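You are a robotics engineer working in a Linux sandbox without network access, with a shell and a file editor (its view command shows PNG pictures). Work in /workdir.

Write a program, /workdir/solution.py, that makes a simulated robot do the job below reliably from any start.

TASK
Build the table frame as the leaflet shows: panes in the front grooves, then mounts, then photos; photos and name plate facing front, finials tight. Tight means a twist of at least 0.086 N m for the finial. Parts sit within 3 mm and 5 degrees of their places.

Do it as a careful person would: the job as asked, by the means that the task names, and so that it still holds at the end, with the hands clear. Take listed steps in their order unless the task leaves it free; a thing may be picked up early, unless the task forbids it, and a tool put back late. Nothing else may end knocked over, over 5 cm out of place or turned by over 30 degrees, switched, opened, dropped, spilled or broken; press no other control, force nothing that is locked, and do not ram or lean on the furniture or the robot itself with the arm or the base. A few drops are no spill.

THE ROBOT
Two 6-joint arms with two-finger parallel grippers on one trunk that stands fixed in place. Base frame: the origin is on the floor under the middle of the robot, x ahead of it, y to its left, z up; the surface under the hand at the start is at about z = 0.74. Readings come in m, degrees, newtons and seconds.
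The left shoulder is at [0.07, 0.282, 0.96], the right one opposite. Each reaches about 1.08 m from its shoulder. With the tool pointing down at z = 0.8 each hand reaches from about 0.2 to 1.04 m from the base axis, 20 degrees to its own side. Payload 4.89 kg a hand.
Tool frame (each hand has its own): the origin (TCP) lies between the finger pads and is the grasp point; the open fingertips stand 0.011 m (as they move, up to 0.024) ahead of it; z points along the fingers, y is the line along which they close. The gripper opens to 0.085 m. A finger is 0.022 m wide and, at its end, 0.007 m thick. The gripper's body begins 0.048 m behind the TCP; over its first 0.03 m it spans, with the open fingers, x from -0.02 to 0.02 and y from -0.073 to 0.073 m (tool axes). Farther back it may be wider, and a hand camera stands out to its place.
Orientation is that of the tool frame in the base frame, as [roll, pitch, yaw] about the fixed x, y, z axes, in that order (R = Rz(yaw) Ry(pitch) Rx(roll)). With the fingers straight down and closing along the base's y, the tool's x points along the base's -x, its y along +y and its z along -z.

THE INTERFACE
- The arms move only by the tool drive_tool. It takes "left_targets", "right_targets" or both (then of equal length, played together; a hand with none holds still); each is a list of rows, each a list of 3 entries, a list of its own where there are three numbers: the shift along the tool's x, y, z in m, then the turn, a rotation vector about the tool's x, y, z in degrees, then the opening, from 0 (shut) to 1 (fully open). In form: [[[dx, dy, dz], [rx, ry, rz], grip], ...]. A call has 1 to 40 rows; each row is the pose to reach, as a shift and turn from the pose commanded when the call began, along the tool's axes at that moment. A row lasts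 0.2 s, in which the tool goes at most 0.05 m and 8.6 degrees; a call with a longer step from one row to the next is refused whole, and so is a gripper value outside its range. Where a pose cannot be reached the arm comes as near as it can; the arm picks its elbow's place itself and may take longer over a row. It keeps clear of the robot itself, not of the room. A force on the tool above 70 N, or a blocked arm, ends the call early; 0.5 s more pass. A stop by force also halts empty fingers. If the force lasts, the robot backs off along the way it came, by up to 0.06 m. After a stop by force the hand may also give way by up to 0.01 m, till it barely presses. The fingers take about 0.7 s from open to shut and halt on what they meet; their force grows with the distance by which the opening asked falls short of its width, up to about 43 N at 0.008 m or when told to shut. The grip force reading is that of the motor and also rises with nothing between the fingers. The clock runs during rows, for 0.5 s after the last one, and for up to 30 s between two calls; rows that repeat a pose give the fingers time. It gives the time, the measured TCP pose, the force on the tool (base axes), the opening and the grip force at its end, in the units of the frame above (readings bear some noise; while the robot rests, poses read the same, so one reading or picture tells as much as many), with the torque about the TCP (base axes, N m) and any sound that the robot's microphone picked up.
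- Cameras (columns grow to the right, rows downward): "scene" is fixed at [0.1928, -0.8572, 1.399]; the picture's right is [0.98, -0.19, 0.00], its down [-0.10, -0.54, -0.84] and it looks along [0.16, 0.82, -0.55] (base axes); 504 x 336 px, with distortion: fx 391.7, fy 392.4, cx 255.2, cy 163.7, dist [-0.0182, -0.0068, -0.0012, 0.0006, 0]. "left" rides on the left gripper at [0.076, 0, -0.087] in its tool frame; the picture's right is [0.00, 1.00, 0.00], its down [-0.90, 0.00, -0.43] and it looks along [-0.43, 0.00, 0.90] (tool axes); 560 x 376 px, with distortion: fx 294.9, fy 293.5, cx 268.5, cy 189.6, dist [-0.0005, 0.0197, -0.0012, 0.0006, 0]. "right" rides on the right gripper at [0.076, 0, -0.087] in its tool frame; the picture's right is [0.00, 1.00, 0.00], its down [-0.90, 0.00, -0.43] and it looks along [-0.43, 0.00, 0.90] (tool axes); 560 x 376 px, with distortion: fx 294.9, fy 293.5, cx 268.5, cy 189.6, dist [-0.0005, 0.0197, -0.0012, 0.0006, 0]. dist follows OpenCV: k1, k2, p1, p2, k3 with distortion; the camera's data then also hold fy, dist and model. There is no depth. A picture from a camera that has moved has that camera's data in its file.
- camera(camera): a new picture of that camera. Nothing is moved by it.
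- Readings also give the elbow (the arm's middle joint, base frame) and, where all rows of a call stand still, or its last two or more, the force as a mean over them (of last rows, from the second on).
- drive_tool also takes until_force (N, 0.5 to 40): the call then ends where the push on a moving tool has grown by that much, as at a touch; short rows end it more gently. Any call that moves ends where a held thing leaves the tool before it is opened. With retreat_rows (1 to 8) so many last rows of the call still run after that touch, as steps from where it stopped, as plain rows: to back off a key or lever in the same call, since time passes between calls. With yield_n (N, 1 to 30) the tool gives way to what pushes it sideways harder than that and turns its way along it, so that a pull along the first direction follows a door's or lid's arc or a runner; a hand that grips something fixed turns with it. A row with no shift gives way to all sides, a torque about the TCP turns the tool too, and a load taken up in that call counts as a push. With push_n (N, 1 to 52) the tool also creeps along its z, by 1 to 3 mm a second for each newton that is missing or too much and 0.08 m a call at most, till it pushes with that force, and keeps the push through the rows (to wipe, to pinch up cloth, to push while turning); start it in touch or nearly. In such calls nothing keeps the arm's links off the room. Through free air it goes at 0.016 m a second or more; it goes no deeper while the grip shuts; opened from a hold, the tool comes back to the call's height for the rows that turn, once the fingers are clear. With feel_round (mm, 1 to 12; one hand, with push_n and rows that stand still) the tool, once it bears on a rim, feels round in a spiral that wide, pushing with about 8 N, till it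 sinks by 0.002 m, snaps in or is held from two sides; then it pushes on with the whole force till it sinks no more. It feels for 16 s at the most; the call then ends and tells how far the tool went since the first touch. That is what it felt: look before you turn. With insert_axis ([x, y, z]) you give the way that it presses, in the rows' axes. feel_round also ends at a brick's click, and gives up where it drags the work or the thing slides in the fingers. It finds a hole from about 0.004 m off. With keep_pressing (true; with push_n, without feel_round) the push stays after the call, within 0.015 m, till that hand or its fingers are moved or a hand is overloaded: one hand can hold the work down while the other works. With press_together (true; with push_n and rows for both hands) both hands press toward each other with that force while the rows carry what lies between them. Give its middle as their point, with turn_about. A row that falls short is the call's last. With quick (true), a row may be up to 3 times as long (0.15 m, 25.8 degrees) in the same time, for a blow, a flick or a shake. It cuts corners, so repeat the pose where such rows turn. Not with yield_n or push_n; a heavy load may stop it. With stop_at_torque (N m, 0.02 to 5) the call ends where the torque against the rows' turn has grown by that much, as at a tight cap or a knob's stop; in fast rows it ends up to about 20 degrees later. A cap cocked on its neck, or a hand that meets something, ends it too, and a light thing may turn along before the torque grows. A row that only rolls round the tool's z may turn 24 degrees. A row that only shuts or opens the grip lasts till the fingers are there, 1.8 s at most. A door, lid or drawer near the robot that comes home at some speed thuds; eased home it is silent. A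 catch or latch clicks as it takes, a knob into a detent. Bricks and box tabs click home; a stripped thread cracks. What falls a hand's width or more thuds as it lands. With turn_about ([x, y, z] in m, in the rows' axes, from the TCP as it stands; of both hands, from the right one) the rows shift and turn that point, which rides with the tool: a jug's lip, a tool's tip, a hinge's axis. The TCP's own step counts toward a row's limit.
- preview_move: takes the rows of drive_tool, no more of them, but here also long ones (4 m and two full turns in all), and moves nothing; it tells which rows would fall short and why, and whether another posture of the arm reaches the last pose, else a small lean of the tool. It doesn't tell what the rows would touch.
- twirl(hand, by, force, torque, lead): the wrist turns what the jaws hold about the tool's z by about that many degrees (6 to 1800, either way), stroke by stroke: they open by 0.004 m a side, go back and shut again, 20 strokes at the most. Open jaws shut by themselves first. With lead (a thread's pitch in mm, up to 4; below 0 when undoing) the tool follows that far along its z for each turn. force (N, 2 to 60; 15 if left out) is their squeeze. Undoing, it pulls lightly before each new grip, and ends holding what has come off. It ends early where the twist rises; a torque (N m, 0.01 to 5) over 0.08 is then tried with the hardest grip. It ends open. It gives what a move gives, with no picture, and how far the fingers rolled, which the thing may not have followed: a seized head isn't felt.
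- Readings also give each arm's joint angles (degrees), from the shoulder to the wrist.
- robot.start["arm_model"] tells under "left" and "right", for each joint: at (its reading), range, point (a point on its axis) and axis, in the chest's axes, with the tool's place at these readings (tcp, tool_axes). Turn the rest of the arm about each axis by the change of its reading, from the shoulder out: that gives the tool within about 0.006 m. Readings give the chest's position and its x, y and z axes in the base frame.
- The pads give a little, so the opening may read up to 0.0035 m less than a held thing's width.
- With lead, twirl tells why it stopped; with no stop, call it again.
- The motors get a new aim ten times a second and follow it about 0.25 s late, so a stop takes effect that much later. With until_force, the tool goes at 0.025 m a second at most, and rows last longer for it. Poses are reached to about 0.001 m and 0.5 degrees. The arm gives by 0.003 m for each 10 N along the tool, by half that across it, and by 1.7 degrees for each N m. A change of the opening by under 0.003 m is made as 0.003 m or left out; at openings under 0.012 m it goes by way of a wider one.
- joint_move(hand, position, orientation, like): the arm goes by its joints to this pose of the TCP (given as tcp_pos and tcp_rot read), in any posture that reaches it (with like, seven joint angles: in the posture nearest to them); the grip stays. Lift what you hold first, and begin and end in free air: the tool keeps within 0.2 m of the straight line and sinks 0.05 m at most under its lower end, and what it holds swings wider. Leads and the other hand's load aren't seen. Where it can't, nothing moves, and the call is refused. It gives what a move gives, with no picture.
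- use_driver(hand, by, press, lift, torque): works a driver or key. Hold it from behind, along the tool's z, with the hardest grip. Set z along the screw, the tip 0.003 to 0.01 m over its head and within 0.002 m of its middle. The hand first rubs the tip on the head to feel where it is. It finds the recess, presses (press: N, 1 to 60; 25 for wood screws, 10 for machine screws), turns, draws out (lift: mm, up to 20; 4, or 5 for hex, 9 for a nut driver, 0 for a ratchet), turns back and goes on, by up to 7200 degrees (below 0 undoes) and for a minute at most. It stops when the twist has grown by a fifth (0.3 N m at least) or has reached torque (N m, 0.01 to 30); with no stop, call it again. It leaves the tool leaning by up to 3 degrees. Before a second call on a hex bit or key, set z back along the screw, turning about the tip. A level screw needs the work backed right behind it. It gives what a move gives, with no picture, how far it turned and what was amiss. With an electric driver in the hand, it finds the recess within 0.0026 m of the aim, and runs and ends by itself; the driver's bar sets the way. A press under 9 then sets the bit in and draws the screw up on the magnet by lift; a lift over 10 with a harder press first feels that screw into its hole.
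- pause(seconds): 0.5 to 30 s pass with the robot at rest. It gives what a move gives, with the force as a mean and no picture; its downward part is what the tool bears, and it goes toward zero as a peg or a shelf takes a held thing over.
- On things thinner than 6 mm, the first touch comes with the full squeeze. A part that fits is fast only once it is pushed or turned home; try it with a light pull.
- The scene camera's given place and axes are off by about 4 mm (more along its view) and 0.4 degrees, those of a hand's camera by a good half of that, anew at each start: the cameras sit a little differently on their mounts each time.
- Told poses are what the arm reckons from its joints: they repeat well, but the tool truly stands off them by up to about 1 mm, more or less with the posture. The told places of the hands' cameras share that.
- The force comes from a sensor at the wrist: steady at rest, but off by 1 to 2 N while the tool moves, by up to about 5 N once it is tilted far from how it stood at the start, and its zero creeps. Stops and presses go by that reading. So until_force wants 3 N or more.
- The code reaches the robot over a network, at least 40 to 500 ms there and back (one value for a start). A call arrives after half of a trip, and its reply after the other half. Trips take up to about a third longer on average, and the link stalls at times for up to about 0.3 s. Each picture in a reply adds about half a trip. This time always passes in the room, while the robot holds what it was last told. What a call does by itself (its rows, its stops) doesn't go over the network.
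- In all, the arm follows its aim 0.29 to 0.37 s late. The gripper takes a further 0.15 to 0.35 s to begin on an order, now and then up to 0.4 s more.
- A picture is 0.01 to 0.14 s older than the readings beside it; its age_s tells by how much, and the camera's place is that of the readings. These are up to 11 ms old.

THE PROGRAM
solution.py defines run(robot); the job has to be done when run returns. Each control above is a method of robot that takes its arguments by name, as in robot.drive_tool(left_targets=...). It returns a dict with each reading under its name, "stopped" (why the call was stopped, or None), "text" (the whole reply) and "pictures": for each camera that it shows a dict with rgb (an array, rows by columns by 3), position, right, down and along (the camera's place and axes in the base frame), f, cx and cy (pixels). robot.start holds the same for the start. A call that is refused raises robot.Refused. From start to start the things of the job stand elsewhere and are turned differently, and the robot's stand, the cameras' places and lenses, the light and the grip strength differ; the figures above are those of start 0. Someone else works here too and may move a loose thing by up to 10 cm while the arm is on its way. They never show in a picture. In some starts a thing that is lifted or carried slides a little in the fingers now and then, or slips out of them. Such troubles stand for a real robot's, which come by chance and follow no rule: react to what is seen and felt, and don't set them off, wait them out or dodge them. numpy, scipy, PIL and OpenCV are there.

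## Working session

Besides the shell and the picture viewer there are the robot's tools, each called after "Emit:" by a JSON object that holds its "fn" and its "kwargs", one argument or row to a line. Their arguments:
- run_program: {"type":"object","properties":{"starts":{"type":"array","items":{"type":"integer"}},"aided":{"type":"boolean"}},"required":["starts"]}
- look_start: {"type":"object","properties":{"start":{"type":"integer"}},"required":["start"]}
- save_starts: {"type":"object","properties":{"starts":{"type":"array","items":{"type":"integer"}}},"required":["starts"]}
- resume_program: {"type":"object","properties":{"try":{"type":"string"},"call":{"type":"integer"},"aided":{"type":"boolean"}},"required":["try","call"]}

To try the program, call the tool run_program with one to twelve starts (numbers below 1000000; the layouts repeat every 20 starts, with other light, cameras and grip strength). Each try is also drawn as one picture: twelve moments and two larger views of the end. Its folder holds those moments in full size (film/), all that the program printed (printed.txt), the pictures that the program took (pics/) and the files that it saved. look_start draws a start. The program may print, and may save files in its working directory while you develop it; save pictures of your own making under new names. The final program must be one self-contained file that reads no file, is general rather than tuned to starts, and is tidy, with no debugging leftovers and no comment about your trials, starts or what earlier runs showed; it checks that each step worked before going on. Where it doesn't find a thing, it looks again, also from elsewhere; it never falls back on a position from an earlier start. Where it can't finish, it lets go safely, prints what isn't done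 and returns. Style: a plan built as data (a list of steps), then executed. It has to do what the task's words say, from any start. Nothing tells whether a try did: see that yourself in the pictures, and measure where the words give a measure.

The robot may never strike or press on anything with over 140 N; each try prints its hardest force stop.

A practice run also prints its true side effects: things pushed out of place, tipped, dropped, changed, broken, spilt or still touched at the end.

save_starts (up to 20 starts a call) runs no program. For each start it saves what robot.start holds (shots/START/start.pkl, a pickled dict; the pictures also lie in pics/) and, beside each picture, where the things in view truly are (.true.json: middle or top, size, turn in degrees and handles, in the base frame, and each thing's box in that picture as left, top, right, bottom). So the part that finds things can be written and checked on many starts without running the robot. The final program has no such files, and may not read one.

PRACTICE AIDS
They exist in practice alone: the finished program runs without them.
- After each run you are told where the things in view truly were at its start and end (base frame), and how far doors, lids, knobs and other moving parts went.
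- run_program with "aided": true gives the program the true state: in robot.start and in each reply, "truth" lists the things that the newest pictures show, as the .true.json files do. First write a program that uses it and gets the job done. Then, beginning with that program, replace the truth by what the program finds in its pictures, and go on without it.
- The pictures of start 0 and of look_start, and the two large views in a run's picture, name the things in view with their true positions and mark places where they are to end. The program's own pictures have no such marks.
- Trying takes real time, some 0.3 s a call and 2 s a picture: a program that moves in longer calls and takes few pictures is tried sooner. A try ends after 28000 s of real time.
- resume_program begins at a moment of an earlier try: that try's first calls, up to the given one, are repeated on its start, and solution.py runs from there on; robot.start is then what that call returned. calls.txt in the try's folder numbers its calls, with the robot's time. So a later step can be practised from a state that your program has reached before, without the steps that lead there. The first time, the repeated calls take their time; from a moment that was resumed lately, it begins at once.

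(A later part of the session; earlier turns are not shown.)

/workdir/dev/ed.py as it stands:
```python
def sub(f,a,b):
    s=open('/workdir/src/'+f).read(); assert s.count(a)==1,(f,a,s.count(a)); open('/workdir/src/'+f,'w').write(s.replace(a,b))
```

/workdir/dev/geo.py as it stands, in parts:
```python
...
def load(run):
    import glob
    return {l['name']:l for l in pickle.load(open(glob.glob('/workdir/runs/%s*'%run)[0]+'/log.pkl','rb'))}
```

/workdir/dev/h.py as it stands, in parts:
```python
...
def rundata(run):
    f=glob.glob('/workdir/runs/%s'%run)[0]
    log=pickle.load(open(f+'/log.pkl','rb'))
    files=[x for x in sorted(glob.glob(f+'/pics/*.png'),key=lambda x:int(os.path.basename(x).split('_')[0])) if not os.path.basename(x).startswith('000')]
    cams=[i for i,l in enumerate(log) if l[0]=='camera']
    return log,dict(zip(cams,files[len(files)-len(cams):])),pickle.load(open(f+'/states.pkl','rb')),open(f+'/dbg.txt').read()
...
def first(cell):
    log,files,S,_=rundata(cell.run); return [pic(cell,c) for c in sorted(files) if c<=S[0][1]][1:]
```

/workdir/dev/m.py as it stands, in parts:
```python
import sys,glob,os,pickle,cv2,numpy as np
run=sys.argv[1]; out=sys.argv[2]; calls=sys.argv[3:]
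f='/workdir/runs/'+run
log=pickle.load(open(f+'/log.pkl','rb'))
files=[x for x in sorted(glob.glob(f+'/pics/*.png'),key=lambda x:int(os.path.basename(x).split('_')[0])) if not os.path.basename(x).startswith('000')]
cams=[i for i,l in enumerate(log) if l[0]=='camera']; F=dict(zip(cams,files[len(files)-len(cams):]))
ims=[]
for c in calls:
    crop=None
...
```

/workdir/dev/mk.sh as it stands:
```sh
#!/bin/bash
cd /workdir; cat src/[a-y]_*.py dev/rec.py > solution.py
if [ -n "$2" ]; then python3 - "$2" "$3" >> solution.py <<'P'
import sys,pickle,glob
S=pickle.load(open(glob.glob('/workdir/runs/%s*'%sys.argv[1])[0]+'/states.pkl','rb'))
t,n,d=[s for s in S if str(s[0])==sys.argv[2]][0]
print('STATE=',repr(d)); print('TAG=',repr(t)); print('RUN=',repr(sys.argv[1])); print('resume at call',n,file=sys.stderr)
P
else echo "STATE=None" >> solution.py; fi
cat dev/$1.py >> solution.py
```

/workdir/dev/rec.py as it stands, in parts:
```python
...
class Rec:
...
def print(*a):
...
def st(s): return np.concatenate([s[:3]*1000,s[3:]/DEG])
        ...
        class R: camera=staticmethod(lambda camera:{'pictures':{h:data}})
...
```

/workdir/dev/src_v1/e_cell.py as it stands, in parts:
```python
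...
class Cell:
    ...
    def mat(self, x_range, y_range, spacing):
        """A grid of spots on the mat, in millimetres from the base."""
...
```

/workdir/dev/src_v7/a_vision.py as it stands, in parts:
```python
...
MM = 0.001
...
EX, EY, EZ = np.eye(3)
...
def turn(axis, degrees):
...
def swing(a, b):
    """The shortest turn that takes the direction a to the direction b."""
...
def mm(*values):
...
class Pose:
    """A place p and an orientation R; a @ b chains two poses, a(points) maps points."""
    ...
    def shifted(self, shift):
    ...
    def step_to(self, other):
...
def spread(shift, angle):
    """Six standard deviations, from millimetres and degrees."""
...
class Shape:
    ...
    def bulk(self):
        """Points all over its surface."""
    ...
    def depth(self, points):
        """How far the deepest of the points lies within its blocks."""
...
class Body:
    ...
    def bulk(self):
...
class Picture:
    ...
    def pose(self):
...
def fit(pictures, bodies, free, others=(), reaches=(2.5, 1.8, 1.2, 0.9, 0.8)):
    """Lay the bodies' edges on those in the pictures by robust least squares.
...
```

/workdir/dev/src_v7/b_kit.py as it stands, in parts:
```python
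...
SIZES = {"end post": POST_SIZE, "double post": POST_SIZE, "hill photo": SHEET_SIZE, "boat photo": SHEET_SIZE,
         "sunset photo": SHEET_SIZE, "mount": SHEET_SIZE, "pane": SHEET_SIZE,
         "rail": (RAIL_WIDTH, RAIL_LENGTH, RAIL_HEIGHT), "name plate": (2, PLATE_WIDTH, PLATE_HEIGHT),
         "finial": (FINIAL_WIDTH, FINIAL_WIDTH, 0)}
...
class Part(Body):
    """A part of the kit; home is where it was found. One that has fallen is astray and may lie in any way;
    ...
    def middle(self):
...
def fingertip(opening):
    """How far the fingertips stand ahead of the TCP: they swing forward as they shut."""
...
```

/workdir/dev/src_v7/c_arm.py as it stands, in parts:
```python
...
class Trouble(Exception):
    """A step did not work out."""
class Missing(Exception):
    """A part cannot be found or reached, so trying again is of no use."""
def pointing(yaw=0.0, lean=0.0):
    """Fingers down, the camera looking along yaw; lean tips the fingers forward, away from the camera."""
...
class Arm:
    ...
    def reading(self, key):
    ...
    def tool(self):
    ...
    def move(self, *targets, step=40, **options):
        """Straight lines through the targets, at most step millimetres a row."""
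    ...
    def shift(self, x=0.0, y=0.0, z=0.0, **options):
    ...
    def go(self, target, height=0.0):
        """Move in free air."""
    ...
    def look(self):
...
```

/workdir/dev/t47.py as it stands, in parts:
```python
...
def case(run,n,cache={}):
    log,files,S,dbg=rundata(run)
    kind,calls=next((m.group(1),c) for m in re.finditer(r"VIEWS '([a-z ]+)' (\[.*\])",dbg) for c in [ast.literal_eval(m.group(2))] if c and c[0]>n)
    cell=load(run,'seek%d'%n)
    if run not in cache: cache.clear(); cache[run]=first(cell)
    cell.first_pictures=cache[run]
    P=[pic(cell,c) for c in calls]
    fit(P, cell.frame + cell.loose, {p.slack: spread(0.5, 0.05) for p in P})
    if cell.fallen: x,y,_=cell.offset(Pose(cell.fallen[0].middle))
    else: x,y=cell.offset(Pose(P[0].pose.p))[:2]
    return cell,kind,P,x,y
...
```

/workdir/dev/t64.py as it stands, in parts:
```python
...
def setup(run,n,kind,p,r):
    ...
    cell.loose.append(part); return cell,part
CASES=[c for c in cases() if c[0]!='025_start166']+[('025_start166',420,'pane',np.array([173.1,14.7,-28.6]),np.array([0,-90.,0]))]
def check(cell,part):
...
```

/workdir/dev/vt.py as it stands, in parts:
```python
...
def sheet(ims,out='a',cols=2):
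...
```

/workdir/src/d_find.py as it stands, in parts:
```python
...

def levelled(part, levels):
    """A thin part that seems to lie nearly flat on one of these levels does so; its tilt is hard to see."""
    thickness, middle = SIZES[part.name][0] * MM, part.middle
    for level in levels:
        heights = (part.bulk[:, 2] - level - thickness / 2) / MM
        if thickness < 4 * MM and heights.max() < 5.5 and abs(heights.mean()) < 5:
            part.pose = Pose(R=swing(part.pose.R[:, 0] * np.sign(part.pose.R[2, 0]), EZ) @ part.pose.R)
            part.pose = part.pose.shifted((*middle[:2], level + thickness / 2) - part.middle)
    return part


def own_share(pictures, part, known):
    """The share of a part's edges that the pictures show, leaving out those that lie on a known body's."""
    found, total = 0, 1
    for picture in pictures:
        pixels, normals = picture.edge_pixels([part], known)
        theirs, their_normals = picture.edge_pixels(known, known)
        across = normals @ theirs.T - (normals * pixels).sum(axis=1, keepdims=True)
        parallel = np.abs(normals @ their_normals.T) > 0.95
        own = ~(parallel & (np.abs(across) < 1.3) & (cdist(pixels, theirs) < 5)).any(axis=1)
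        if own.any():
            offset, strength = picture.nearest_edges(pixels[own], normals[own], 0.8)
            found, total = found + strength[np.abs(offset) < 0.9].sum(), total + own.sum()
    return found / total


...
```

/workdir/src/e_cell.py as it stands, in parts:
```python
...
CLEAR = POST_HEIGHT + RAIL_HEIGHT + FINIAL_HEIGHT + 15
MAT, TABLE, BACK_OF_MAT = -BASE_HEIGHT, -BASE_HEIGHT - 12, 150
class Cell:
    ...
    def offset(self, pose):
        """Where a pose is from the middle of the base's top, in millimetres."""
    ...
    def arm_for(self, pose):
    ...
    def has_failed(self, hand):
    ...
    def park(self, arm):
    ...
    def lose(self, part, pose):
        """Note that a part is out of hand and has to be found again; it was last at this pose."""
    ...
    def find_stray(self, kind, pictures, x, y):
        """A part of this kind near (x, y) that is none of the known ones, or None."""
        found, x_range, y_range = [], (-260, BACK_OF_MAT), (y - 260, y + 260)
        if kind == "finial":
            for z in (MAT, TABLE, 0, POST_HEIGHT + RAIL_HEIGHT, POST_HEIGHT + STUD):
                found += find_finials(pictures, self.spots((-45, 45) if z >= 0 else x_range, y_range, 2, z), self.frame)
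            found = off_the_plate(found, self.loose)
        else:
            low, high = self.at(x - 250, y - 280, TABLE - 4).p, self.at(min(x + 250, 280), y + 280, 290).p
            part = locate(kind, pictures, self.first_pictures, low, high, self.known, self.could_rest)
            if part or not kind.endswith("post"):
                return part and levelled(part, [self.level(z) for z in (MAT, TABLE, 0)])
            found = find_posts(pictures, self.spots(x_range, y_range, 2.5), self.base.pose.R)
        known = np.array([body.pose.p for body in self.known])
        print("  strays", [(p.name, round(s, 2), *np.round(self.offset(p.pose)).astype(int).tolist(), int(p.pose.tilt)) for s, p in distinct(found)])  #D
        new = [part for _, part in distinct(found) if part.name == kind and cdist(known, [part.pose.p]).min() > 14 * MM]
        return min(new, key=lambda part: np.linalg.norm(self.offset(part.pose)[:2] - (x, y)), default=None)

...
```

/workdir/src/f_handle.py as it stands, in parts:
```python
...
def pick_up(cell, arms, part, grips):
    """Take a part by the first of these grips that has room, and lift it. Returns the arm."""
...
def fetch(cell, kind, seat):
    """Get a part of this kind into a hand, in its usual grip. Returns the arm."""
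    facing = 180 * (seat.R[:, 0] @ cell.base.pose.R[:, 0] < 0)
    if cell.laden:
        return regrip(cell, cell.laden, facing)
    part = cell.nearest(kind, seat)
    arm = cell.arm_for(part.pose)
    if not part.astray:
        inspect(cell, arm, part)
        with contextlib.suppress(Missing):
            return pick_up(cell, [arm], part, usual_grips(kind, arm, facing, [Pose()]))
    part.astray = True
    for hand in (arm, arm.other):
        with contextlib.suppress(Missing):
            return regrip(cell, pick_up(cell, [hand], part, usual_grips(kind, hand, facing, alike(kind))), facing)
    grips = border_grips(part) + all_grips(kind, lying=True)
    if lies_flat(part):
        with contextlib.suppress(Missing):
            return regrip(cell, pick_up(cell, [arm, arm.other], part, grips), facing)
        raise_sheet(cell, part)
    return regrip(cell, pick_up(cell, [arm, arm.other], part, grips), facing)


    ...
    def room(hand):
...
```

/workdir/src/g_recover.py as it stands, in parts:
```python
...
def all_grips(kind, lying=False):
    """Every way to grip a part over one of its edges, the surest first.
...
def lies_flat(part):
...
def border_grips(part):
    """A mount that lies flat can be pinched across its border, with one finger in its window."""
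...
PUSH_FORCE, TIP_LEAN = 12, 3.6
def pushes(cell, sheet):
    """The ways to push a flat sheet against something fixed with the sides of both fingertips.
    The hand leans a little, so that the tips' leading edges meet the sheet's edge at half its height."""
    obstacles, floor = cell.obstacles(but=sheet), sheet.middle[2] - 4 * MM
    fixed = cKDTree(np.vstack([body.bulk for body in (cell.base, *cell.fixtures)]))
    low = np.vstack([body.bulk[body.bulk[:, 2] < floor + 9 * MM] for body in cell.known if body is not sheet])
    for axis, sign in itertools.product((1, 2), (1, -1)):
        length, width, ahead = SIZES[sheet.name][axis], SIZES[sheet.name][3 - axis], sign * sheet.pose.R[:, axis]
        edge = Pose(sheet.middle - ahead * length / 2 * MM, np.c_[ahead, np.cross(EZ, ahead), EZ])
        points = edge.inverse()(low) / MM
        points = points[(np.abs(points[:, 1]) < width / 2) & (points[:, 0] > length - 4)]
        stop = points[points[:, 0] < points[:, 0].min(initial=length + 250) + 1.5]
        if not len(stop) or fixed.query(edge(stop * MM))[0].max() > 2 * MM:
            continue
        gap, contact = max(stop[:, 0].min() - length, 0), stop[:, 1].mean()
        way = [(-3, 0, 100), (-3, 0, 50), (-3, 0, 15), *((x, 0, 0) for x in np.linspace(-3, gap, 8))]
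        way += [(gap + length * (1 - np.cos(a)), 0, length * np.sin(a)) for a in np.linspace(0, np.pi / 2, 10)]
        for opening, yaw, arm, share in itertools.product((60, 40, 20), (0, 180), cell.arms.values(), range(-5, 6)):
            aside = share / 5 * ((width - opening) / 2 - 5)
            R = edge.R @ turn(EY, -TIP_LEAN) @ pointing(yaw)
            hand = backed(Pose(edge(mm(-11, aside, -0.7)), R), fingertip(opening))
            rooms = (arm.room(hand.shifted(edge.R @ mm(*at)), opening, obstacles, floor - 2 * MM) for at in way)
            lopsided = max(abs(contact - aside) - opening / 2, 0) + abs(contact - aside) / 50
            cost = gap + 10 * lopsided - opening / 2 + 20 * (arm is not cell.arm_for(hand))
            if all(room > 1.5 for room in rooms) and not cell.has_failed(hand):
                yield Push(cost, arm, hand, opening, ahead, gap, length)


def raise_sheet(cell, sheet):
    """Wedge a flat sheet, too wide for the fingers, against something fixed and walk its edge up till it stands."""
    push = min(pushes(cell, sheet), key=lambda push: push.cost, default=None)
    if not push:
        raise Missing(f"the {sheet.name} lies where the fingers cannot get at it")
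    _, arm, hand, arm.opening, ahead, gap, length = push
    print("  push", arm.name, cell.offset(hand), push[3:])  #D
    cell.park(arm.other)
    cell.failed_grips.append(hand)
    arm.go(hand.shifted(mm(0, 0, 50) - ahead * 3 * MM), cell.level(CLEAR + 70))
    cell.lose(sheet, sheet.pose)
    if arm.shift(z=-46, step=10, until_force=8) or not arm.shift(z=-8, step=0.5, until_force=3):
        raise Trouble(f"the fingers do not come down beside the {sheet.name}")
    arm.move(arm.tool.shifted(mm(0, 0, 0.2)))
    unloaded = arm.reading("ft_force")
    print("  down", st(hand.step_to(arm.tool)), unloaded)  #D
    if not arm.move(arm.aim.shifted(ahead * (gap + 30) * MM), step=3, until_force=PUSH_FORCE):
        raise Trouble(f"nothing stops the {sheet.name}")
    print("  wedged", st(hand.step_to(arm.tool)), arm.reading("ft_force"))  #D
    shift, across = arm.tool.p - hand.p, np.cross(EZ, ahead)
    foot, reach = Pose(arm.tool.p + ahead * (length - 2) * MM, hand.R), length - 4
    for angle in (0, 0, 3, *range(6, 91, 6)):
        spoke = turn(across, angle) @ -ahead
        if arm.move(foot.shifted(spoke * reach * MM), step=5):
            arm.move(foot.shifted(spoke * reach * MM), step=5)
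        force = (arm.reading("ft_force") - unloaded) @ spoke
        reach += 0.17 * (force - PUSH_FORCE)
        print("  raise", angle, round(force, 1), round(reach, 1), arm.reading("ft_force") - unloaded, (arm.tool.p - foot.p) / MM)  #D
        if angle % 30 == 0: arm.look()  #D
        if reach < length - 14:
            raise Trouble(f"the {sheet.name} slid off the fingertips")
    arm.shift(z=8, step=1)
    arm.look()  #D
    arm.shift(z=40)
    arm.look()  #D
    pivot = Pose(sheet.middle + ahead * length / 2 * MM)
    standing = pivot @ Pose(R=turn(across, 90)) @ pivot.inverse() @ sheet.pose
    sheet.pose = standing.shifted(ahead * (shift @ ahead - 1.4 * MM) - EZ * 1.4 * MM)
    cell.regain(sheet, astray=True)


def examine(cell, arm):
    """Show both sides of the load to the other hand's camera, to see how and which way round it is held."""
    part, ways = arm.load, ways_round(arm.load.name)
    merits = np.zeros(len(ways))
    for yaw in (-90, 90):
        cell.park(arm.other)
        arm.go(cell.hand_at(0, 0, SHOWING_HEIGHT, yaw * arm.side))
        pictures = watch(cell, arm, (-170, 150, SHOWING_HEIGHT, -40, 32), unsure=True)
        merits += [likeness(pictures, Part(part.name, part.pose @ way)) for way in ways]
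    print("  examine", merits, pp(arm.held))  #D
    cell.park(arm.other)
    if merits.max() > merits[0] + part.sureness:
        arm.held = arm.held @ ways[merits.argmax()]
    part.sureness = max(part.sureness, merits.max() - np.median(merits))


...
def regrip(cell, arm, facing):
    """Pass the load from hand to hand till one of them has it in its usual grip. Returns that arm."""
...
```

```bash
cd /workdir; python3 - <<'P'
exec(open('dev/ed.py').read())
s=open('src/d_find.py').read(); a=s.index('def levelled('); b=s.index('def own_share(')
s=s[:a]+'''def levelled(part, pictures, levels, known):
    """A thin part's tilt is hard to see, so it lies flat on one of these levels if its edges fit about as well so."""
    thickness, reaches = SIZES[part.name][0] * MM, (2.5, 1.5, 1, 0.8)
    tried = [(fit(pictures, [part], {part: spread(1, 1)}, known, reaches[2:])[part] - 0.1, part)]
    for level in levels:
        if thickness < 4 * MM and np.abs(part.bulk[:, 2] - level).max() < 14 * MM:
            flat = Part(part.name, Pose(R=swing(part.pose.R[:, 0] * np.sign(part.pose.R[2, 0]), EZ) @ part.pose.R))
            flat.pose = flat.pose.shifted((*part.middle[:2], level + thickness / 2) - flat.middle)
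            tried.append((fit(pictures, [flat], {flat: spread([0.01, 3, 3], [3, 0.01, 0.01])}, known, reaches)[flat], flat))
    print("  levelled", np.round([t[0] for t in tried], 2), [np.round((np.percentile(t[1].bulk[:, 2], [0, 100]) - levels[0]) / MM) for t in tried])  #D
    return max(tried, key=lambda pair: pair[0])[1]


'''+s[b:]; open('src/d_find.py','w').write(s)
sub('e_cell.py','levelled(part, [self.level(z) for z in (MAT, TABLE, 0)])','levelled(part, pictures, [self.level(z) for z in (MAT, TABLE, 0)], self.known)')
s=open('src/g_recover.py').read(); a=s.index('    shift, across = arm.tool.p - hand.p'); b=s.index('def examine(')
s=s[:a]+'''    foot, reach = Pose(arm.tool.p + ahead * (length - 2) * MM, hand.R), length - 4
    for angle in (0, 0, 3, *range(6, 91, 6)):
        spoke = turn(np.cross(EZ, ahead), angle) @ -ahead
        if arm.move(foot.shifted(spoke * reach * MM), step=5):
            arm.move(foot.shifted(spoke * reach * MM), step=5)
        force = (arm.reading("ft_force") - unloaded) @ spoke
        reach += 0.17 * (force - PUSH_FORCE)
        print("  raise", angle, round(force, 1), round(reach, 1), arm.reading("ft_force") - unloaded, (arm.tool.p - foot.p) / MM)  #D
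        if angle % 30 == 0: arm.look()  #D
        if force < 2 and reach < length - 12:
            raise Trouble(f"the {sheet.name} slid off the fingertips")
    arm.move(arm.aim.shifted(ahead * 3 * MM), arm.aim.shifted(ahead * 3 * MM + mm(0, 0, 15)), step=1)
    arm.look()  #D
    arm.shift(z=40)
    arm.look()  #D


'''+s[b:]; open('src/g_recover.py','w').write(s)
sub('g_recover.py','    cell.lose(sheet, sheet.pose)\n','    cell.lose(sheet, sheet.pose.shifted(ahead * gap * MM))\n')
sub('f_handle.py','''    grips = border_grips(part) + all_grips(kind, lying=True)
    if lies_flat(part):
        with contextlib.suppress(Missing):
            return regrip(cell, pick_up(cell, [arm, arm.other], part, grips), facing)
        raise_sheet(cell, part)
    return regrip(cell, pick_up(cell, [arm, arm.other], part, grips), facing)
''','''    grips = border_grips(part) + all_grips(kind, lying=True)
    with contextlib.suppress(Missing):
        return regrip(cell, pick_up(cell, [arm, arm.other], part, grips), facing)
    dislodge(cell, part)
''')
P
cat > dev/t61.py <<'P'
exec(open('/workdir/dev/t47.py').read().split("if __name__")[0])
for run in sys.argv[1:]:
  dbg=rundata(run)[3]
  for n in [s[1] for s in rundata(run)[2] if str(s[0]).startswith('seek')]:
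    m=next(m for m in re.finditer(r"VIEWS '([a-z ]+)' \[(\d+).*\n((?:  .*\n)*)",dbg) if int(m.group(2))>n)
    head=m.group(3).split('sought')[0]
    if m.group(1) in('finial','rail') or 'post' in m.group(1) or 'locate' not in head: continue
    cell,kind,P,x,y=case(run,n); t=time.time()
    if run.startswith('026'): cell.first_pictures=first(load('025_start166','survey'))
    part=cell.find_stray(kind,P,x,y)
    print(run,n,kind,part and (cell.offset(Pose(part.middle)).round(),lies_flat(part)),flush=True)
P
sed -i 's/^    if run not in cache: cache.clear(); cache\[run\]=first(cell)/    if run not in cache: cache.clear(); cache[run]=first(cell) if rundata(run)[2][0][0]=="survey" else []/' dev/t47.py
(timeout 560 python3 dev/t61.py 026_start166 025_start166 025_start164 > /tmp/a.txt 2>&1 & timeout 560 python3 dev/t61.py 025_start165 025_start167 025_start168 025_start170 025_start171 > /tmp/b.txt 2>&1; wait); grep -hv "locate" /tmp/a.txt /tmp/b.txt | cut -c1-200
```

```text
  levelled [0.69 0.75] [array([-6.,  4.]), array([-0.,  3.])]
026_start166 0 pane (array([104.,  15., -29.]), np.True_)
  levelled [0.77 0.85] [array([-5.,  4.]), array([-0.,  3.])]
026_start166 45 pane (array([108., 105., -29.]), np.True_)
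  levelled [0.77 0.87] [array([-6.,  5.]), array([-0.,  3.])]
026_start166 97 pane (array([107., 108., -29.]), np.True_)
  levelled [0.75 0.85] [array([-4.,  4.]), array([-0.,  3.])]
026_start166 161 pane (array([107., 100., -29.]), np.True_)
  levelled [0.79 0.88] [array([-6.,  4.]), array([-0.,  3.])]
026_start166 191 pane (array([107., 108., -29.]), np.True_)
  levelled [0.8  0.87] [array([0., 9.]), array([-0.,  3.])]
026_start166 242 pane (array([107., 109., -29.]), np.True_)
  levelled [0.65 0.88] [array([-9.,  6.]), array([-0.,  3.])]
025_start166 418 pane (array([110.,  15., -29.]), np.True_)
Traceback (most recent call last):
  File "/workdir/dev/t61.py", line 5, in <module>
    m=next(m for m in re.finditer(r"VIEWS '([a-z ]+)' \[(\d+).*\n((?:  .*\n)*)",dbg) if int(m.group(2))>n)
StopIteration
  levelled [0.72] [array([ 30., 156.])]
025_start165 345 mount (array([23., 68., 63.]), np.False_)
  levelled [0.75] [array([ 0., 90.])]
025_start168 379 pane (array([ -2., 315.,  15.]), np.False_)
  levelled [0.89 0.99] [array([0., 3.]), array([0., 2.])]
025_start168 697 name plate (array([-78.,  -1., -29.]), False)
  levelled [0.79] [array([-0., 44.])]
025_start170 212 boat photo (array([  8., 236.,  -8.]), np.False_)
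```

```bash
cd /workdir; ls runs/026_start166/pics | head -3; ls runs/026_start166/pics | wc -l; sed -n 100,175p src/a_vision.py | grep -n -A14 "def bulk\|def depth\|def distance" | cut -c1-150
```

```text
469_left.json
469_left.png
471_left.json
160
52:    def bulk(self):
53-        """Points all over its surface."""
54-        faces = [self.points]
55-        for low, high in self.blocks:
56-            ticks = [np.linspace(a, b, int((b - a) / (5 * MM)) + 2) for a, b in zip(low, high)]
57-            points = np.stack(np.meshgrid(*ticks), axis=-1).reshape(-1, 3)
58-            faces.append(points[((points == low) | (points == high)).any(axis=1)])
59-        return np.vstack(faces)
60-
61:    def distance(self, points):
62-        """From its blocks to the nearest of the points."""
63-        outside = np.maximum(self.blocks[:, :1] - points, points - self.blocks[:, 1:]).clip(0)
64-        return np.sqrt((outside * outside).sum(axis=-1).min(initial=1))
65-
66:    def depth(self, points):
67-        """How far the deepest of the points lies within its blocks."""
68-        return np.minimum(points - self.blocks[:, :1], self.blocks[:, 1:] - points).min(axis=-1).max(initial=-1)
69-
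70-    def edges(self, eye):
71-        return self.points, self.tangents
72-
73-    def hides(self, eye, points):
74-        """Which points lie behind a block as seen from eye (all in the shape's axes)."""
75-        if self.clear or not len(self.blocks):
76-            return np.zeros(len(points), bool)
```

```bash
cd /workdir; python3 - <<'P'
exec(open('dev/ed.py').read())
sub('g_recover.py','''def raise_sheet(cell, sheet):
    """Wedge a flat sheet, too wide for the fingers, against something fixed and walk its edge up till it stands."""
    push = min(pushes(cell, sheet), key=lambda push: push.cost, default=None)
    if not push:
        raise Missing(f"the {sheet.name} lies where the fingers cannot get at it")
    _, arm, hand, arm.opening, ahead, gap, length = push
    print("  push", arm.name, cell.offset(hand), push[3:])  #D
    cell.park(arm.other)
    cell.failed_grips.append(hand)
    arm.go(hand.shifted(mm(0, 0, 50) - ahead * 3 * MM), cell.level(CLEAR + 70))
    cell.lose(sheet, sheet.pose.shifted(ahead * gap * MM))
    if arm.shift(z=-46, step=10, until_force=8) or not arm.shift(z=-8, step=0.5, until_force=3):
        raise Trouble(f"the fingers do not come down beside the {sheet.name}")
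    arm.move(arm.tool.shifted(mm(0, 0, 0.2)))
''','''def touch_down(cell, arm, hand, part):
    """Bring the fingertips down at this pose till they touch. The part is about to be moved, so it counts as fallen."""
    cell.park(arm.other)
    cell.failed_grips.append(hand)
    arm.go(hand.shifted(mm(0, 0, 50)), cell.level(CLEAR + 70))
    cell.lose(part, part.pose)
    if arm.shift(z=-45, step=10, until_force=8) or not arm.shift(z=-10, step=0.5, until_force=3):
        raise Trouble(f"the fingers do not come down at the {part.name}")


def raise_sheet(cell, sheet, push):
    """Wedge a flat sheet, too wide for the fingers, against something fixed and walk its edge up till it stands."""
    _, arm, hand, arm.opening, ahead, gap, length = push
    print("  push", arm.name, cell.offset(hand), push[3:])  #D
    touch_down(cell, arm, hand, sheet)
    sheet.pose = sheet.pose.shifted(ahead * gap * MM)
    arm.move(arm.tool.shifted(mm(0, 0, 0.2)))
''')
sub('g_recover.py','''        way = [(-3, 0, 100), (-3, 0, 50), (-3, 0, 15), *((x, 0, 0) for x in np.linspace(-3, gap, 8))]
        way += [(gap + length * (1 - np.cos(a)), 0, length * np.sin(a)) for a in np.linspace(0, np.pi / 2, 10)]
''','''        way = [(0, 0, 100), (0, 0, 50), (0, 0, 15), *((x, 0, 0) for x in np.linspace(0, gap + 3, 8))]
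        way += [(gap + 3 + length * (1 - np.cos(a)), 0, length * np.sin(a)) for a in np.linspace(0, np.pi / 2, 10)]
''')
sub('g_recover.py','edge(mm(-11, aside, -0.7))','edge(mm(-14, aside, -0.7))')
sub('g_recover.py','''def examine(cell, arm):''','''def way_out(cell, part):
    """The level shift that takes a part farthest into the open without running into anything or off the mat."""
    obstacles, skin = cell.obstacles(but=part), part.bulk[::3]

    def depths(shift):
        return np.clip([body.shape.depth(body.own(skin + shift)) for body in cell.known if body is not part], 0, None)

    def free(shift):
        return (depths(shift) < depths(0) + MM).all() and abs(cell.offset(Pose(part.middle + shift))[0]) < BACK_OF_MAT

    rays = (np.outer(np.arange(3, 31, 3) * MM, turn(EZ, yaw)[:, 0]) for yaw in range(0, 360, 30))
    shifts = [np.zeros(3), *(shift for ray in rays for shift in itertools.takewhile(free, ray))]
    return max(shifts, key=lambda shift: np.minimum(obstacles.query(skin + shift)[0], 40 * MM).mean())


def presses(cell, part, shift):
    """Arms and poses in which an edge of the shut fingertips lies on a part's upper face and has room for the shift."""
    others, own = cell.obstacles(but=part), cKDTree(part.bulk)
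    floor, axis = min(cell.level(MAT), part.bulk[:, 2].min()) - 2 * MM, np.abs(part.pose.R[2]).argmax()
    heights = (part.bulk - part.middle) @ part.pose.R[:, axis] * np.sign(part.pose.R[2, axis])
    face = part.bulk[np.abs(heights / MM - SIZES[part.name][axis] / 2) < 0.6]
    points = face[np.argsort(np.linalg.norm(face - face.mean(axis=0), axis=1))][::len(face) // 25 + 1]
    way = [mm(0, 0, 0), shift / 2, shift, shift + mm(0, 0, 50), *mm((0, 0, 15), (0, 0, 50), (0, 0, 100))]
    near = cell.arm_for(Pose(part.middle))
    for point, lean, arm, yaw in itertools.product(points, (15, -15, 30, -30), (near, near.other), range(0, 360, 45)):
        R = pointing(yaw, lean)
        hand = Pose(point - R @ mm(-9 * np.sign(R[2, 0]), 0, fingertip(0)), R)
        if (all(arm.room(hand.shifted(step), 0, others, floor) > 1.5 for step in way)
                and arm.room(hand.shifted(mm(0, 0, 4)), 0, own, floor) > 0.5 and not cell.has_failed(hand)):
            yield arm, hand


def dislodge(cell, part):
    """Bring a part that cannot be gripped into another pose: raise a flat sheet, or drag the part into the open."""
    push = min(pushes(cell, part), key=lambda push: push.cost, default=None) if lies_flat(part) else None
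    if push:
        return raise_sheet(cell, part, push)
    shift = way_out(cell, part)
    arm, hand = next(presses(cell, part, shift), (None, None))
    if not arm or not shift.any():
        raise Missing(f"the {part.name} lies where the fingers cannot get at it")
    print("  drag", arm.name, cell.offset(hand), hand.R[:, 2], shift / MM)  #D
    arm.opening = 0
    touch_down(cell, arm, hand, part)
    print("  down", st(hand.step_to(arm.tool)), arm.reading("ft_force")); arm.look()  #D
    arm.move(arm.tool.shifted(shift), step=1, push_n=5)
    print("  dragged", st(hand.step_to(arm.tool)), arm.reading("ft_force")); arm.look()  #D
    arm.aim = arm.tool
    arm.shift(z=50, step=5)


def examine(cell, arm):''')
sub('f_handle.py','''    dislodge(cell, part)
''','''    dislodge(cell, part)
    raise Trouble(f"the {kind} could not be gripped as it lay, and has been shifted")
''')
P
cat > dev/t65.py <<'P'
exec(open('/workdir/dev/t64.py').read().split("if __name__")[0])
for i in (0,4,7,13,14,15,16):
    cell,part=setup(*CASES[i]); t=time.time(); s=way_out(cell,part); a,h=next(presses(cell,part,s),(None,None))
    print(i,part.name,s/MM,a and (a.name,cell.offset(h),h.R[:,2],h.R[:,0]),round(time.time()-t))
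P
python3 dev/t65.py; bash dev/mk.sh e10 025_start166 seek418
```

```text
Traceback (most recent call last):
  File "/workdir/dev/t65.py", line 3, in <module>
    cell,part=setup(*CASES[i]); t=time.time(); s=way_out(cell,part); a,h=next(presses(cell,part,s),(None,None))
              ~~~~~^^^^^^^^^^^
  File "<string>", line 19, in setup
TypeError: levelled() missing 2 required positional arguments: 'levels' and 'known'
resume at call 418
```

```bash
cd /workdir; sed -i "/if kind!='finial': part=levelled/d" dev/t64.py; sed -i "s/for c in cases() if c\[0\]!='025_start166'/for c in cases() if not c[0].endswith('start166')/" dev/t64.py; python3 dev/t65.py
```

```text
0 pane [ -0. -30.   0.] None 11
4 pane [-15.    25.98   0.  ] ('right', array([ 130.09, -110.48,   -0.04]), array([ 0.  ,  0.26, -0.97]), array([-0.  , -0.97, -0.26])) 1
7 name plate [-30.   0.   0.] ('left', array([-64.98,   8.53,  -1.32]), array([ 0.5 ,  0.  , -0.87]), array([-0.87,  0.  , -0.5 ])) 1
13 pane [0. 0. 0.] None 9
14 name plate [30.  0.  0.] ('right', array([ 83.4 , -77.81,  17.71]), array([-0.5 ,  0.  , -0.87]), array([-0.87,  0.  ,  0.5 ])) 2
15 mount [30.  0.  0.] ('left', array([ 16.29,  71.82, 152.11]), array([ 0.26,  0.  , -0.97]), array([-0.97,  0.  , -0.26])) 1
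16 pane [30.  0.  0.] ('left', array([109.6 ,  16.92,  -0.83]), array([ 0.  ,  0.26, -0.97]), array([-0.  , -0.97, -0.26])) 1
```

Emit:
{"fn": "resume_program", "kwargs": {
  "try": "025_start166",
  "call": 418
}}

```text
start 166: the program ran to its end; ended at 3931 s after 1217 calls; force stops 0; side effects: none; picture: runs/027_start166/film.png
truly, at the start (base frame, m): double grooved post middle [0.417, 0.2, 0.835], turned -90.0 degrees; double grooved post middle [0.417, -0.3, 0.835], turned -90.0 degrees; end post middle [0.317, -0.3, 0.835], turned -90.0 degrees; small window mount middle [0.562, 0.315, 0.815], turned -90.0 degrees; hill photo middle [0.417, -0.422, 0.815], turned -90.0 degrees; small pane middle [0.387, 0.315, 0.815], turned -90.0 degrees; small window mount middle [0.562, 0.195, 0.815], turned -90.0 degrees; boat photo middle [0.532, -0.408, 0.815], turned -90.0 degrees; small pane middle [0.472, 0.315, 0.815], turned -90.0 degrees; small window mount middle [0.562, -0.29, 0.815], turned -90.0 degrees; sunset photo middle [0.302, -0.408, 0.815], turned -90.0 degrees; top rail middle [0.359, -0.05, 0.758], turned -90.0 degrees; name plate middle [0.299, -0.05, 0.767], turned -90.0 degrees; finial middle [0.299, 0.09, 0.765], turned -90.0 degrees; finial middle [0.299, 0.03, 0.765], turned -90.0 degrees; finial middle [0.299, -0.13, 0.765], turned -90.0 degrees
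truly, at the end (base frame, m): end post middle [0.463, 0.1, 0.845], turned -92.0 degrees; double grooved post middle [0.462, -0.001, 0.845], turned -91.0 degrees; double grooved post middle [0.463, -0.102, 0.845], turned -92.0 degrees; end post middle [0.462, -0.203, 0.845], turned 88.0 degrees; small pane middle [0.456, -0.052, 0.845], turned -89.0 degrees; small window mount middle [0.462, -0.153, 0.845], turned -90.0 degrees; hill photo middle [0.469, 0.05, 0.845], turned -90.0 degrees; small pane middle [0.456, -0.152, 0.845], turned -90.0 degrees; small window mount middle [0.462, 0.051, 0.845], turned -90.0 degrees; boat photo middle [0.469, -0.052, 0.845], turned -89.0 degrees; small pane middle [0.455, 0.051, 0.845], turned -90.0 degrees; small window mount middle [0.463, -0.052, 0.845], turned -89.0 degrees; sunset photo middle [0.469, -0.153, 0.845], turned -90.0 degrees; top rail middle [0.462, -0.05, 0.916], turned -90.0 degrees; name plate middle [0.434, -0.051, 0.788], turned -90.0 degrees; finial middle [0.463, 0.1, 0.935], turned -60.0 degrees
```

```bash
cd /workdir; cut -c1-150 runs/027_start166/dbg.txt | grep -vE "^  (raise|VIEWS|guess|watch|steady|probe|lower|way|inspect|room|take|on stud|     #)" | head -70;  grep "^  raise" runs/027_start166/dbg.txt | awk '{printf "%s:%s:%s ", $2,$3,$4} END {print ""}'
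```

```text
STEP pane 1 0
  locate pane 80 [1.04 0.9  0.68 0.68 0.67 0.62] [ 631.19  -35.77  748.61 -123.09   -3.22  127.29]
  levelled [0.65 0.71] [array([-6.,  5.]), array([-0.,  3.])]
  sought pane [ 40.54  15.48 -28.7 ] [ 0.32 90.   -0.32] True
  push left [93.04 74.8  -9.99] (60, array([-0.01, -1.  , -0.  ]), 37.60415248881738, 88.9)
  down [-0.27 -1.23  0.53 -0.1   0.2  -0.01] [-0.6  1.2  0.6]
pane 2: nothing stops the pane
  sought pane [-74.79 365.6  -29.5 ] [-0.14  0.21  0.21] False
pane 2: the pane is no longer where it was
  found [('pane', 0.82, -160, 366, 0)]
  confirm pane 0.82 [-0.38  0.48  0.17 -0.14  0.05 -0.03] 110 1005.9
STEP pane 2 110
  found []
  found []
  locate pane 80 [1.02 0.86 0.77 0.76 0.67 0.65] [ 464.45   47.59  918.38 -179.64    0.83    8.18]
  levelled [0.67] [array([ 40., 167.])]
  sought pane [-9.09 98.82 10.16] [ 0.43  5.25 -0.41] True
pane 3: the fingers did not get hold of the pane
  locate pane 80 [0.76 0.76 0.73 0.73 0.66 0.66] [ 259.19  192.88  860.5     0.16 -166.06    4.47]
  found []
  found []
  locate pane 80 [1.36 1.05 0.75 0.72 0.67 0.64] [461.68  51.52 911.15 179.4   -1.11  -4.81]
  levelled [0.75] [array([ 31., 159.])]
  sought pane [ -6.95 100.89   1.44] [-0.54  3.04 -0.68] True
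  drag left [  0.64 102.07 154.71] [ 0.26  0.   -0.97] [-30.   0.   0.]
  down [ 1.37 -0.31  2.23 -0.05 -0.1   0.19] [-1.   0.3  0.7]
  dragged [28.11 -0.51 -7.32  0.03 -0.4   0.1 ] [ 2.4 -0.4  5.7]
pane 3: the pane could not be gripped as it lay, and has been shifted
  locate pane 80 [0.79 0.77 0.73 0.67 0.63 0.62] [ 263.1   180.03  866.5  -177.87    0.41   21.47]
  found []
  found []
  locate pane 80 [0.97 0.84 0.8  0.76 0.76 0.74] [ 464.73   47.69  917.96 -179.4    -0.13    8.16]
  levelled [0.67] [array([ 39., 167.])]
  sought pane [-8.96 99.2   9.93] [0.58 5.26 0.12] True
pane 3: the fingers did not get hold of the pane
  locate pane 80 [0.76 0.73 0.69 0.64 0.63 0.63] [ 259.51  192.76  861.09    0.55 -165.93    4.31]
  found []
  found []
  locate pane 80 [0.91 0.88 0.76 0.73 0.69 0.68] [464.52  47.99 918.02 179.71   0.42  -8.49]
  levelled [0.66] [array([ 40., 167.])]
  sought pane [-9.34 98.51 10.11] [0.21 5.36 0.25] True
pane 3: the fingers did not get hold of the pane
  locate pane 80 [1.07 0.77 0.74 0.72 0.67 0.65] [461.7  -51.12 915.46   0.01 176.33   0.13]
  levelled [0.72] [array([ 37., 164.])]
  sought pane [ 7.89 -0.66  7.03] [ 0.09 -3.67 -0.01] True
  drag right [  0.6   -0.85 160.06] [ 0.26  0.   -0.97] [30.  0.  0.]
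pane 3: the fingers do not come down at the pane
  locate pane 80 [0.66 0.65 0.65 0.62 0.61 0.59] [459.72 -49.27 918.23   5.66   0.1  179.84]
  found []
  found []
  locate pane 80 [0.83 0.81 0.79 0.75 0.72 0.7 ] [ 464.56   47.42  918.23 -179.54   -0.26    8.31]
  locate pane 80 [0.66 0.52 0.51 0.51 0.5  0.46] [451.41  47.49 813.05  -0.71   0.26  -0.72]
  locate pane 80 [0.86 0.65 0.61 0.6  0.52 0.51] [ 196.72 -401.49  769.71   46.39   96.7   -96.77]
  locate pane 80 [1.21 1.16 0.66 0.59 0.57 0.55] [ 628.28 -100.35  756.07  126.03   -3.68 -125.91]
  levelled [0.68 0.8 ] [array([0., 8.]), array([-0.,  3.])]
  sought pane [166.55 -50.16 -28.7 ] [ -0.32 -90.    -0.32] True
  push left [92.05 10.01 -9.98] (60, array([-0.01, -1.  , -0.  ]), 0, 88.9)
  down [ 1.31  0.77  0.13 -0.03 -0.   -0.4 ] [-2.   1.1 -0.7]
pane 3: nothing stops the pane
  locate pane 80 [1.2  1.05 0.98 0.63 0.6  0.59] [ 628.06 -125.87  756.08  125.4    -3.76 -125.67]
  levelled [0.68 0.78] [array([1., 9.]), array([-0.,  3.])]
  sought pane [166.45 -75.46 -28.7 ] [  0.02 -90.     0.02] True
  push right [ 91.5  -15.86  -9.98] (60, array([ 0., -1., -0.]), 0.7990467815842806, 88.9)
  down [-0.73  0.44  0.26 -0.1   0.1   0.03] [ 0.2 -0.5  0.8]
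pane 3: nothing stops the pane
  locate pane 80 [1.18 1.14 0.66 0.61 0.61 0.56] [ 627.89 -152.94  755.5   125.01   -4.11 -126.03]
  levelled [0.69 0.79] [array([-0.,  9.]), array([-0.,  3.])]
  sought pane [ 166.2  -102.59  -28.7 ] [ -0.13 -90.    -0.13] True
  push right [ 91.46 -42.73  -9.98] (60, array([-0., -1.,  0.]), 0, 88.9)
  down [ 0.33  0.49 -0.01 -0.09 -0.2   0.13] [ 0.2 -0.1  0.8]
0:8.2:84.3 0:7.9:83.6 3:9.9:83.2 6:10.1:82.9 12:11.0:82.7 18:9.5:82.3 24:6.7:81.4 30:5.1:80.2 36:4.3:78.9 42:4.3:77.6 48:4.3:76.3 54:5.5:75.2 60:6.0:74.1 66:3.9:72.8 72:4.5:71.5 78:4.6:70.2 84:3.7:68.8 90:4.3:67.5 0:7.4:84.1 0:10.7:83.9 3:10.5:83.7 6:9.8:83.3 12:10.8:83.1 18:10.4:82.8 24:10.5:82.5 30:10.0:82.2 36:9.6:81.8 42:5.1:80.6 48:5.3:79.5 54:6.4:78.5 60:6.8:77.6 66:7.1:76.8 72:7.7:76.1 78:5.9:75.0 84:5.7:74.0 90:6.7:73.1 0:7.4:84.1 0:10.2:83.8 3:10.7:83.6 6:9.6:83.2 12:10.5:82.9 18:11.0:82.8 24:9.8:82.4 30:5.3:81.3 36:0.1:79.2 42:-0.4:77.1 48:-0.7:75.0 0:6.6:84.0 0:8.8:83.4 3:9.2:83.0 6:11.7:82.9 12:9.9:82.6 18:11.2:82.4 24:10.4:82.2 30:8.7:81.6 36:8.0:80.9 42:6.6:80.0 48:7.0:79.1 54:7.1:78.3 60:8.8:77.8 66:8.3:77.1 72:9.0:76.6 78:7.4:75.8 84:5.8:74.8 90:6.2:73.8 
```

```bash
cd /workdir; grep -m3 -n "guess" runs/027_start166/dbg.txt | cut -c1-100; sed -n 8,13p runs/027_start166/dbg.txt | cut -c1-120; cut -c1-130 runs/027_start166/dbg.txt | grep -vE "^  (raise|VIEWS|guess|watch|steady|probe|lower|way|inspect|room|on stud|     #|levelled|locate|found|down|twirl)" | sed -n '40,100p' | grep -v "^     #"
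```

```text
3:  guess 0.51 [-0.23 -0.21 10.67 -0.1   0.17  0.15]
4:  guess 0.32 [ 0.16 -7.71 -0.21  0.08 -3.9  -0.47]
12:  guess 0.8 [ 0.11  0.2  -0.01 -0.14  0.22  0.16]
  push left [93.04 74.8  -9.99] (60, array([-0.01, -1.  , -0.  ]), 37.60415248881738, 88.9)
  down [-0.27 -1.23  0.53 -0.1   0.2  -0.01] [-0.6  1.2  0.6]
pane 2: nothing stops the pane
  VIEWS 'pane' [35, 37, 39, 41, 43, 46, 48, 50, 52, 54, 56]
  guess 0.8 [ 0.11  0.2  -0.01 -0.14  0.22  0.16]
  sought pane [-74.79 365.6  -29.5 ] [-0.14  0.21  0.21] False
  sought pane [167.79 -94.28 -28.7 ] [ -0.34 -90.    -0.34] True
  push right [ 81.62 -33.76  -6.23] (40, array([-0.01, -1.  ,  0.  ]), 8.116649280234427, 88.9)
  wedged [-13.77   0.23  -0.07   0.02   0.5    0.37] [0.3 1.3 0.5]
pane 3: the pane slid off the fingertips
  sought pane [ 170.24 -111.86  -28.7 ] [ -3.49 -89.95  -3.49] True
  push right [ 94.47 -46.15  -9.99] (60, array([-0.08, -1.  ,  0.  ]), 0, 88.9)
  wedged [ 4.55 -0.33 -0.2   0.18 -0.5   0.36] [0.5 1.3 0.9]
pane 3: the pane could not be gripped as it lay, and has been shifted
  sought pane [ 169.7  -183.02   14.44] [ 60.32 -81.38 -81.54] True
  take pane 2.3 [-0.28  0.67 -0.23  0.07 -0.14  0.06] [ 0.2 -0.3  0.6] 19.6
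  gripped 1013
  lifted 1015 2.3 [ 0.2 -1.   0.4] [ -0.91   0.47 -79.43   0.07  -0.14   0.06]
  examine [1.39 1.39 1.39 1.39] [ 65.81   0.03  53.37 -69.33 -69.44  69.39]
  hand over [  0.     0.   135.01 127.28 127.28   0.  ] (20, 2.6) [ 421.87  -93.5  1146.06 -100.96  100.74   41.66]
  take pane 2.3 [-0.62  0.45 -0.49  0.28  0.22 -0.22] [-1.6 -1.6 -1.4] 19.5
  confirm pane 0.83 [-0.21 -0.25  0.32  0.01 -0.04 -0.  ] 1051 3020.8
STEP rail 0 1051
  take rail 26.0 [ 0.22  0.65 -0.48  0.   -0.2   0.14] [-0.2  0.1  1. ] 25.1
  confirm rail 0.83 [-0.08  0.07  0.19  0.02  0.27 -0.  ] 1079 3068.1
STEP finial 1 1079
  take finial 20.7 [-0.7  -0.44 -0.62  0.   -0.1   0.  ] [-1.3  0.2 -0.3] 24.9
  confirm finial 0.77 [ 0.11 -0.36  0.05  0.4   0.3  -0.1 ] 1106 3271.0
STEP finial 0 1106
  take finial 20.7 [ 0.13  0.44  0.07 -0.1  -0.4  -0.  ] [-1.9  0.4  0.4] 25.6
  confirm finial 0.79 [ 0.05 -0.36  0.3  -0.23 -0.11  0.19] 1133 3470.3
STEP finial 2 1133
  take finial 20.7 [ 0.36  0.89 -0.5  -0.1  -0.1   0.2 ] [ 0.8 -0.5  1.1] 24.9
  confirm finial 0.88 [ 0.44 -0.82  0.27  0.06  0.1  -0.14] 1161 3672.3
STEP finial 3 1161
  take finial 20.7 [ 0.34  0.02 -0.3  -0.    0.   -0.3 ] [-0.6 -1.1  8. ] 24.5
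  confirm finial 0.89 [ 0.26 -0.62  0.15  0.04  0.02 -0.01] 1189 3878.8
STEP name plate 0 1189
  take name plate 69.9 [-0.07  0.81 -0.12 -0.09 -0.1   0.02] [-0.6 -0.7  0.7] 24.9
  confirm name plate 0.76 [ 0.39 -0.36 -0.34 -0.02  0.07  0.2 ] 1213 3918.3
UNDONE []
```

```bash
cd /workdir; cut -c1-120 runs/027_start166/dbg.txt | grep -E "^pane|^  (sought|push|wedged|raise 90)" | sed -n '25,48p'; python3 - <<'P'
import pickle
log=pickle.load(open('/workdir/runs/027_start166/log.pkl','rb'))
c=[i for i,l in enumerate(log) if l[0]=='camera']
import re
V=set(int(x) for m in re.finditer(r"VIEWS 'pane' \[(.*)\]",open('/workdir/runs/027_start166/dbg.txt').read()) for x in m.group(1).split(','))
print([i for i in c if 640<i<1010 and i not in V])
P
```

```text
  raise 90 4.3 67.5 [-1.2  1.6  4.3] [ 0.26  0.2  70.6 ]
pane 3: the pane could not be gripped as it lay, and has been shifted
  sought pane [ 166.97 -101.43  -28.7 ] [ -1.11 -89.99  -1.11] True
  push right [ 87.84 -39.83  -9.98] (60, array([-0.02, -1.  , -0.  ]), 0, 88.9)
  wedged [ 8.44 -1.72  0.14  0.08 -0.7   0.29] [0.6 0.8 0.1]
  raise 90 6.7 73.1 [-3.6  1.9  6.7] [-1.66  0.57 77.5 ]
pane 3: the pane could not be gripped as it lay, and has been shifted
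  sought pane [167.79 -94.28 -28.7 ] [ -0.34 -90.    -0.34] True
  push right [ 81.62 -33.76  -6.23] (40, array([-0.01, -1.  ,  0.  ]), 8.116649280234427, 88.9)
  wedged [-13.77   0.23  -0.07   0.02   0.5    0.37] [0.3 1.3 0.5]
pane 3: the pane slid off the fingertips
  sought pane [ 170.24 -111.86  -28.7 ] [ -3.49 -89.95  -3.49] True
  push right [ 94.47 -46.15  -9.99] (60, array([-0.08, -1.  ,  0.  ]), 0, 88.9)
  wedged [ 4.55 -0.33 -0.2   0.18 -0.5   0.36] [0.5 1.3 0.9]
  raise 90 6.2 73.8 [-3.1  1.6  6.2] [ 0.23  1.54 77.2 ]
pane 3: the pane could not be gripped as it lay, and has been shifted
  sought pane [ 169.7  -183.02   14.44] [ 60.32 -81.38 -81.54] True
[642, 644, 646, 648, 650, 652, 798, 800, 807, 813, 819, 821, 823, 855, 857, 864, 870, 876, 878, 880, 914, 916, 923, 958, 960, 967, 973, 979, 981, 983]
```

```bash
cd /workdir; python3 dev/m.py 027_start166 v/a.png 813 819 821 876 878 880
```

```text
(no output)
```

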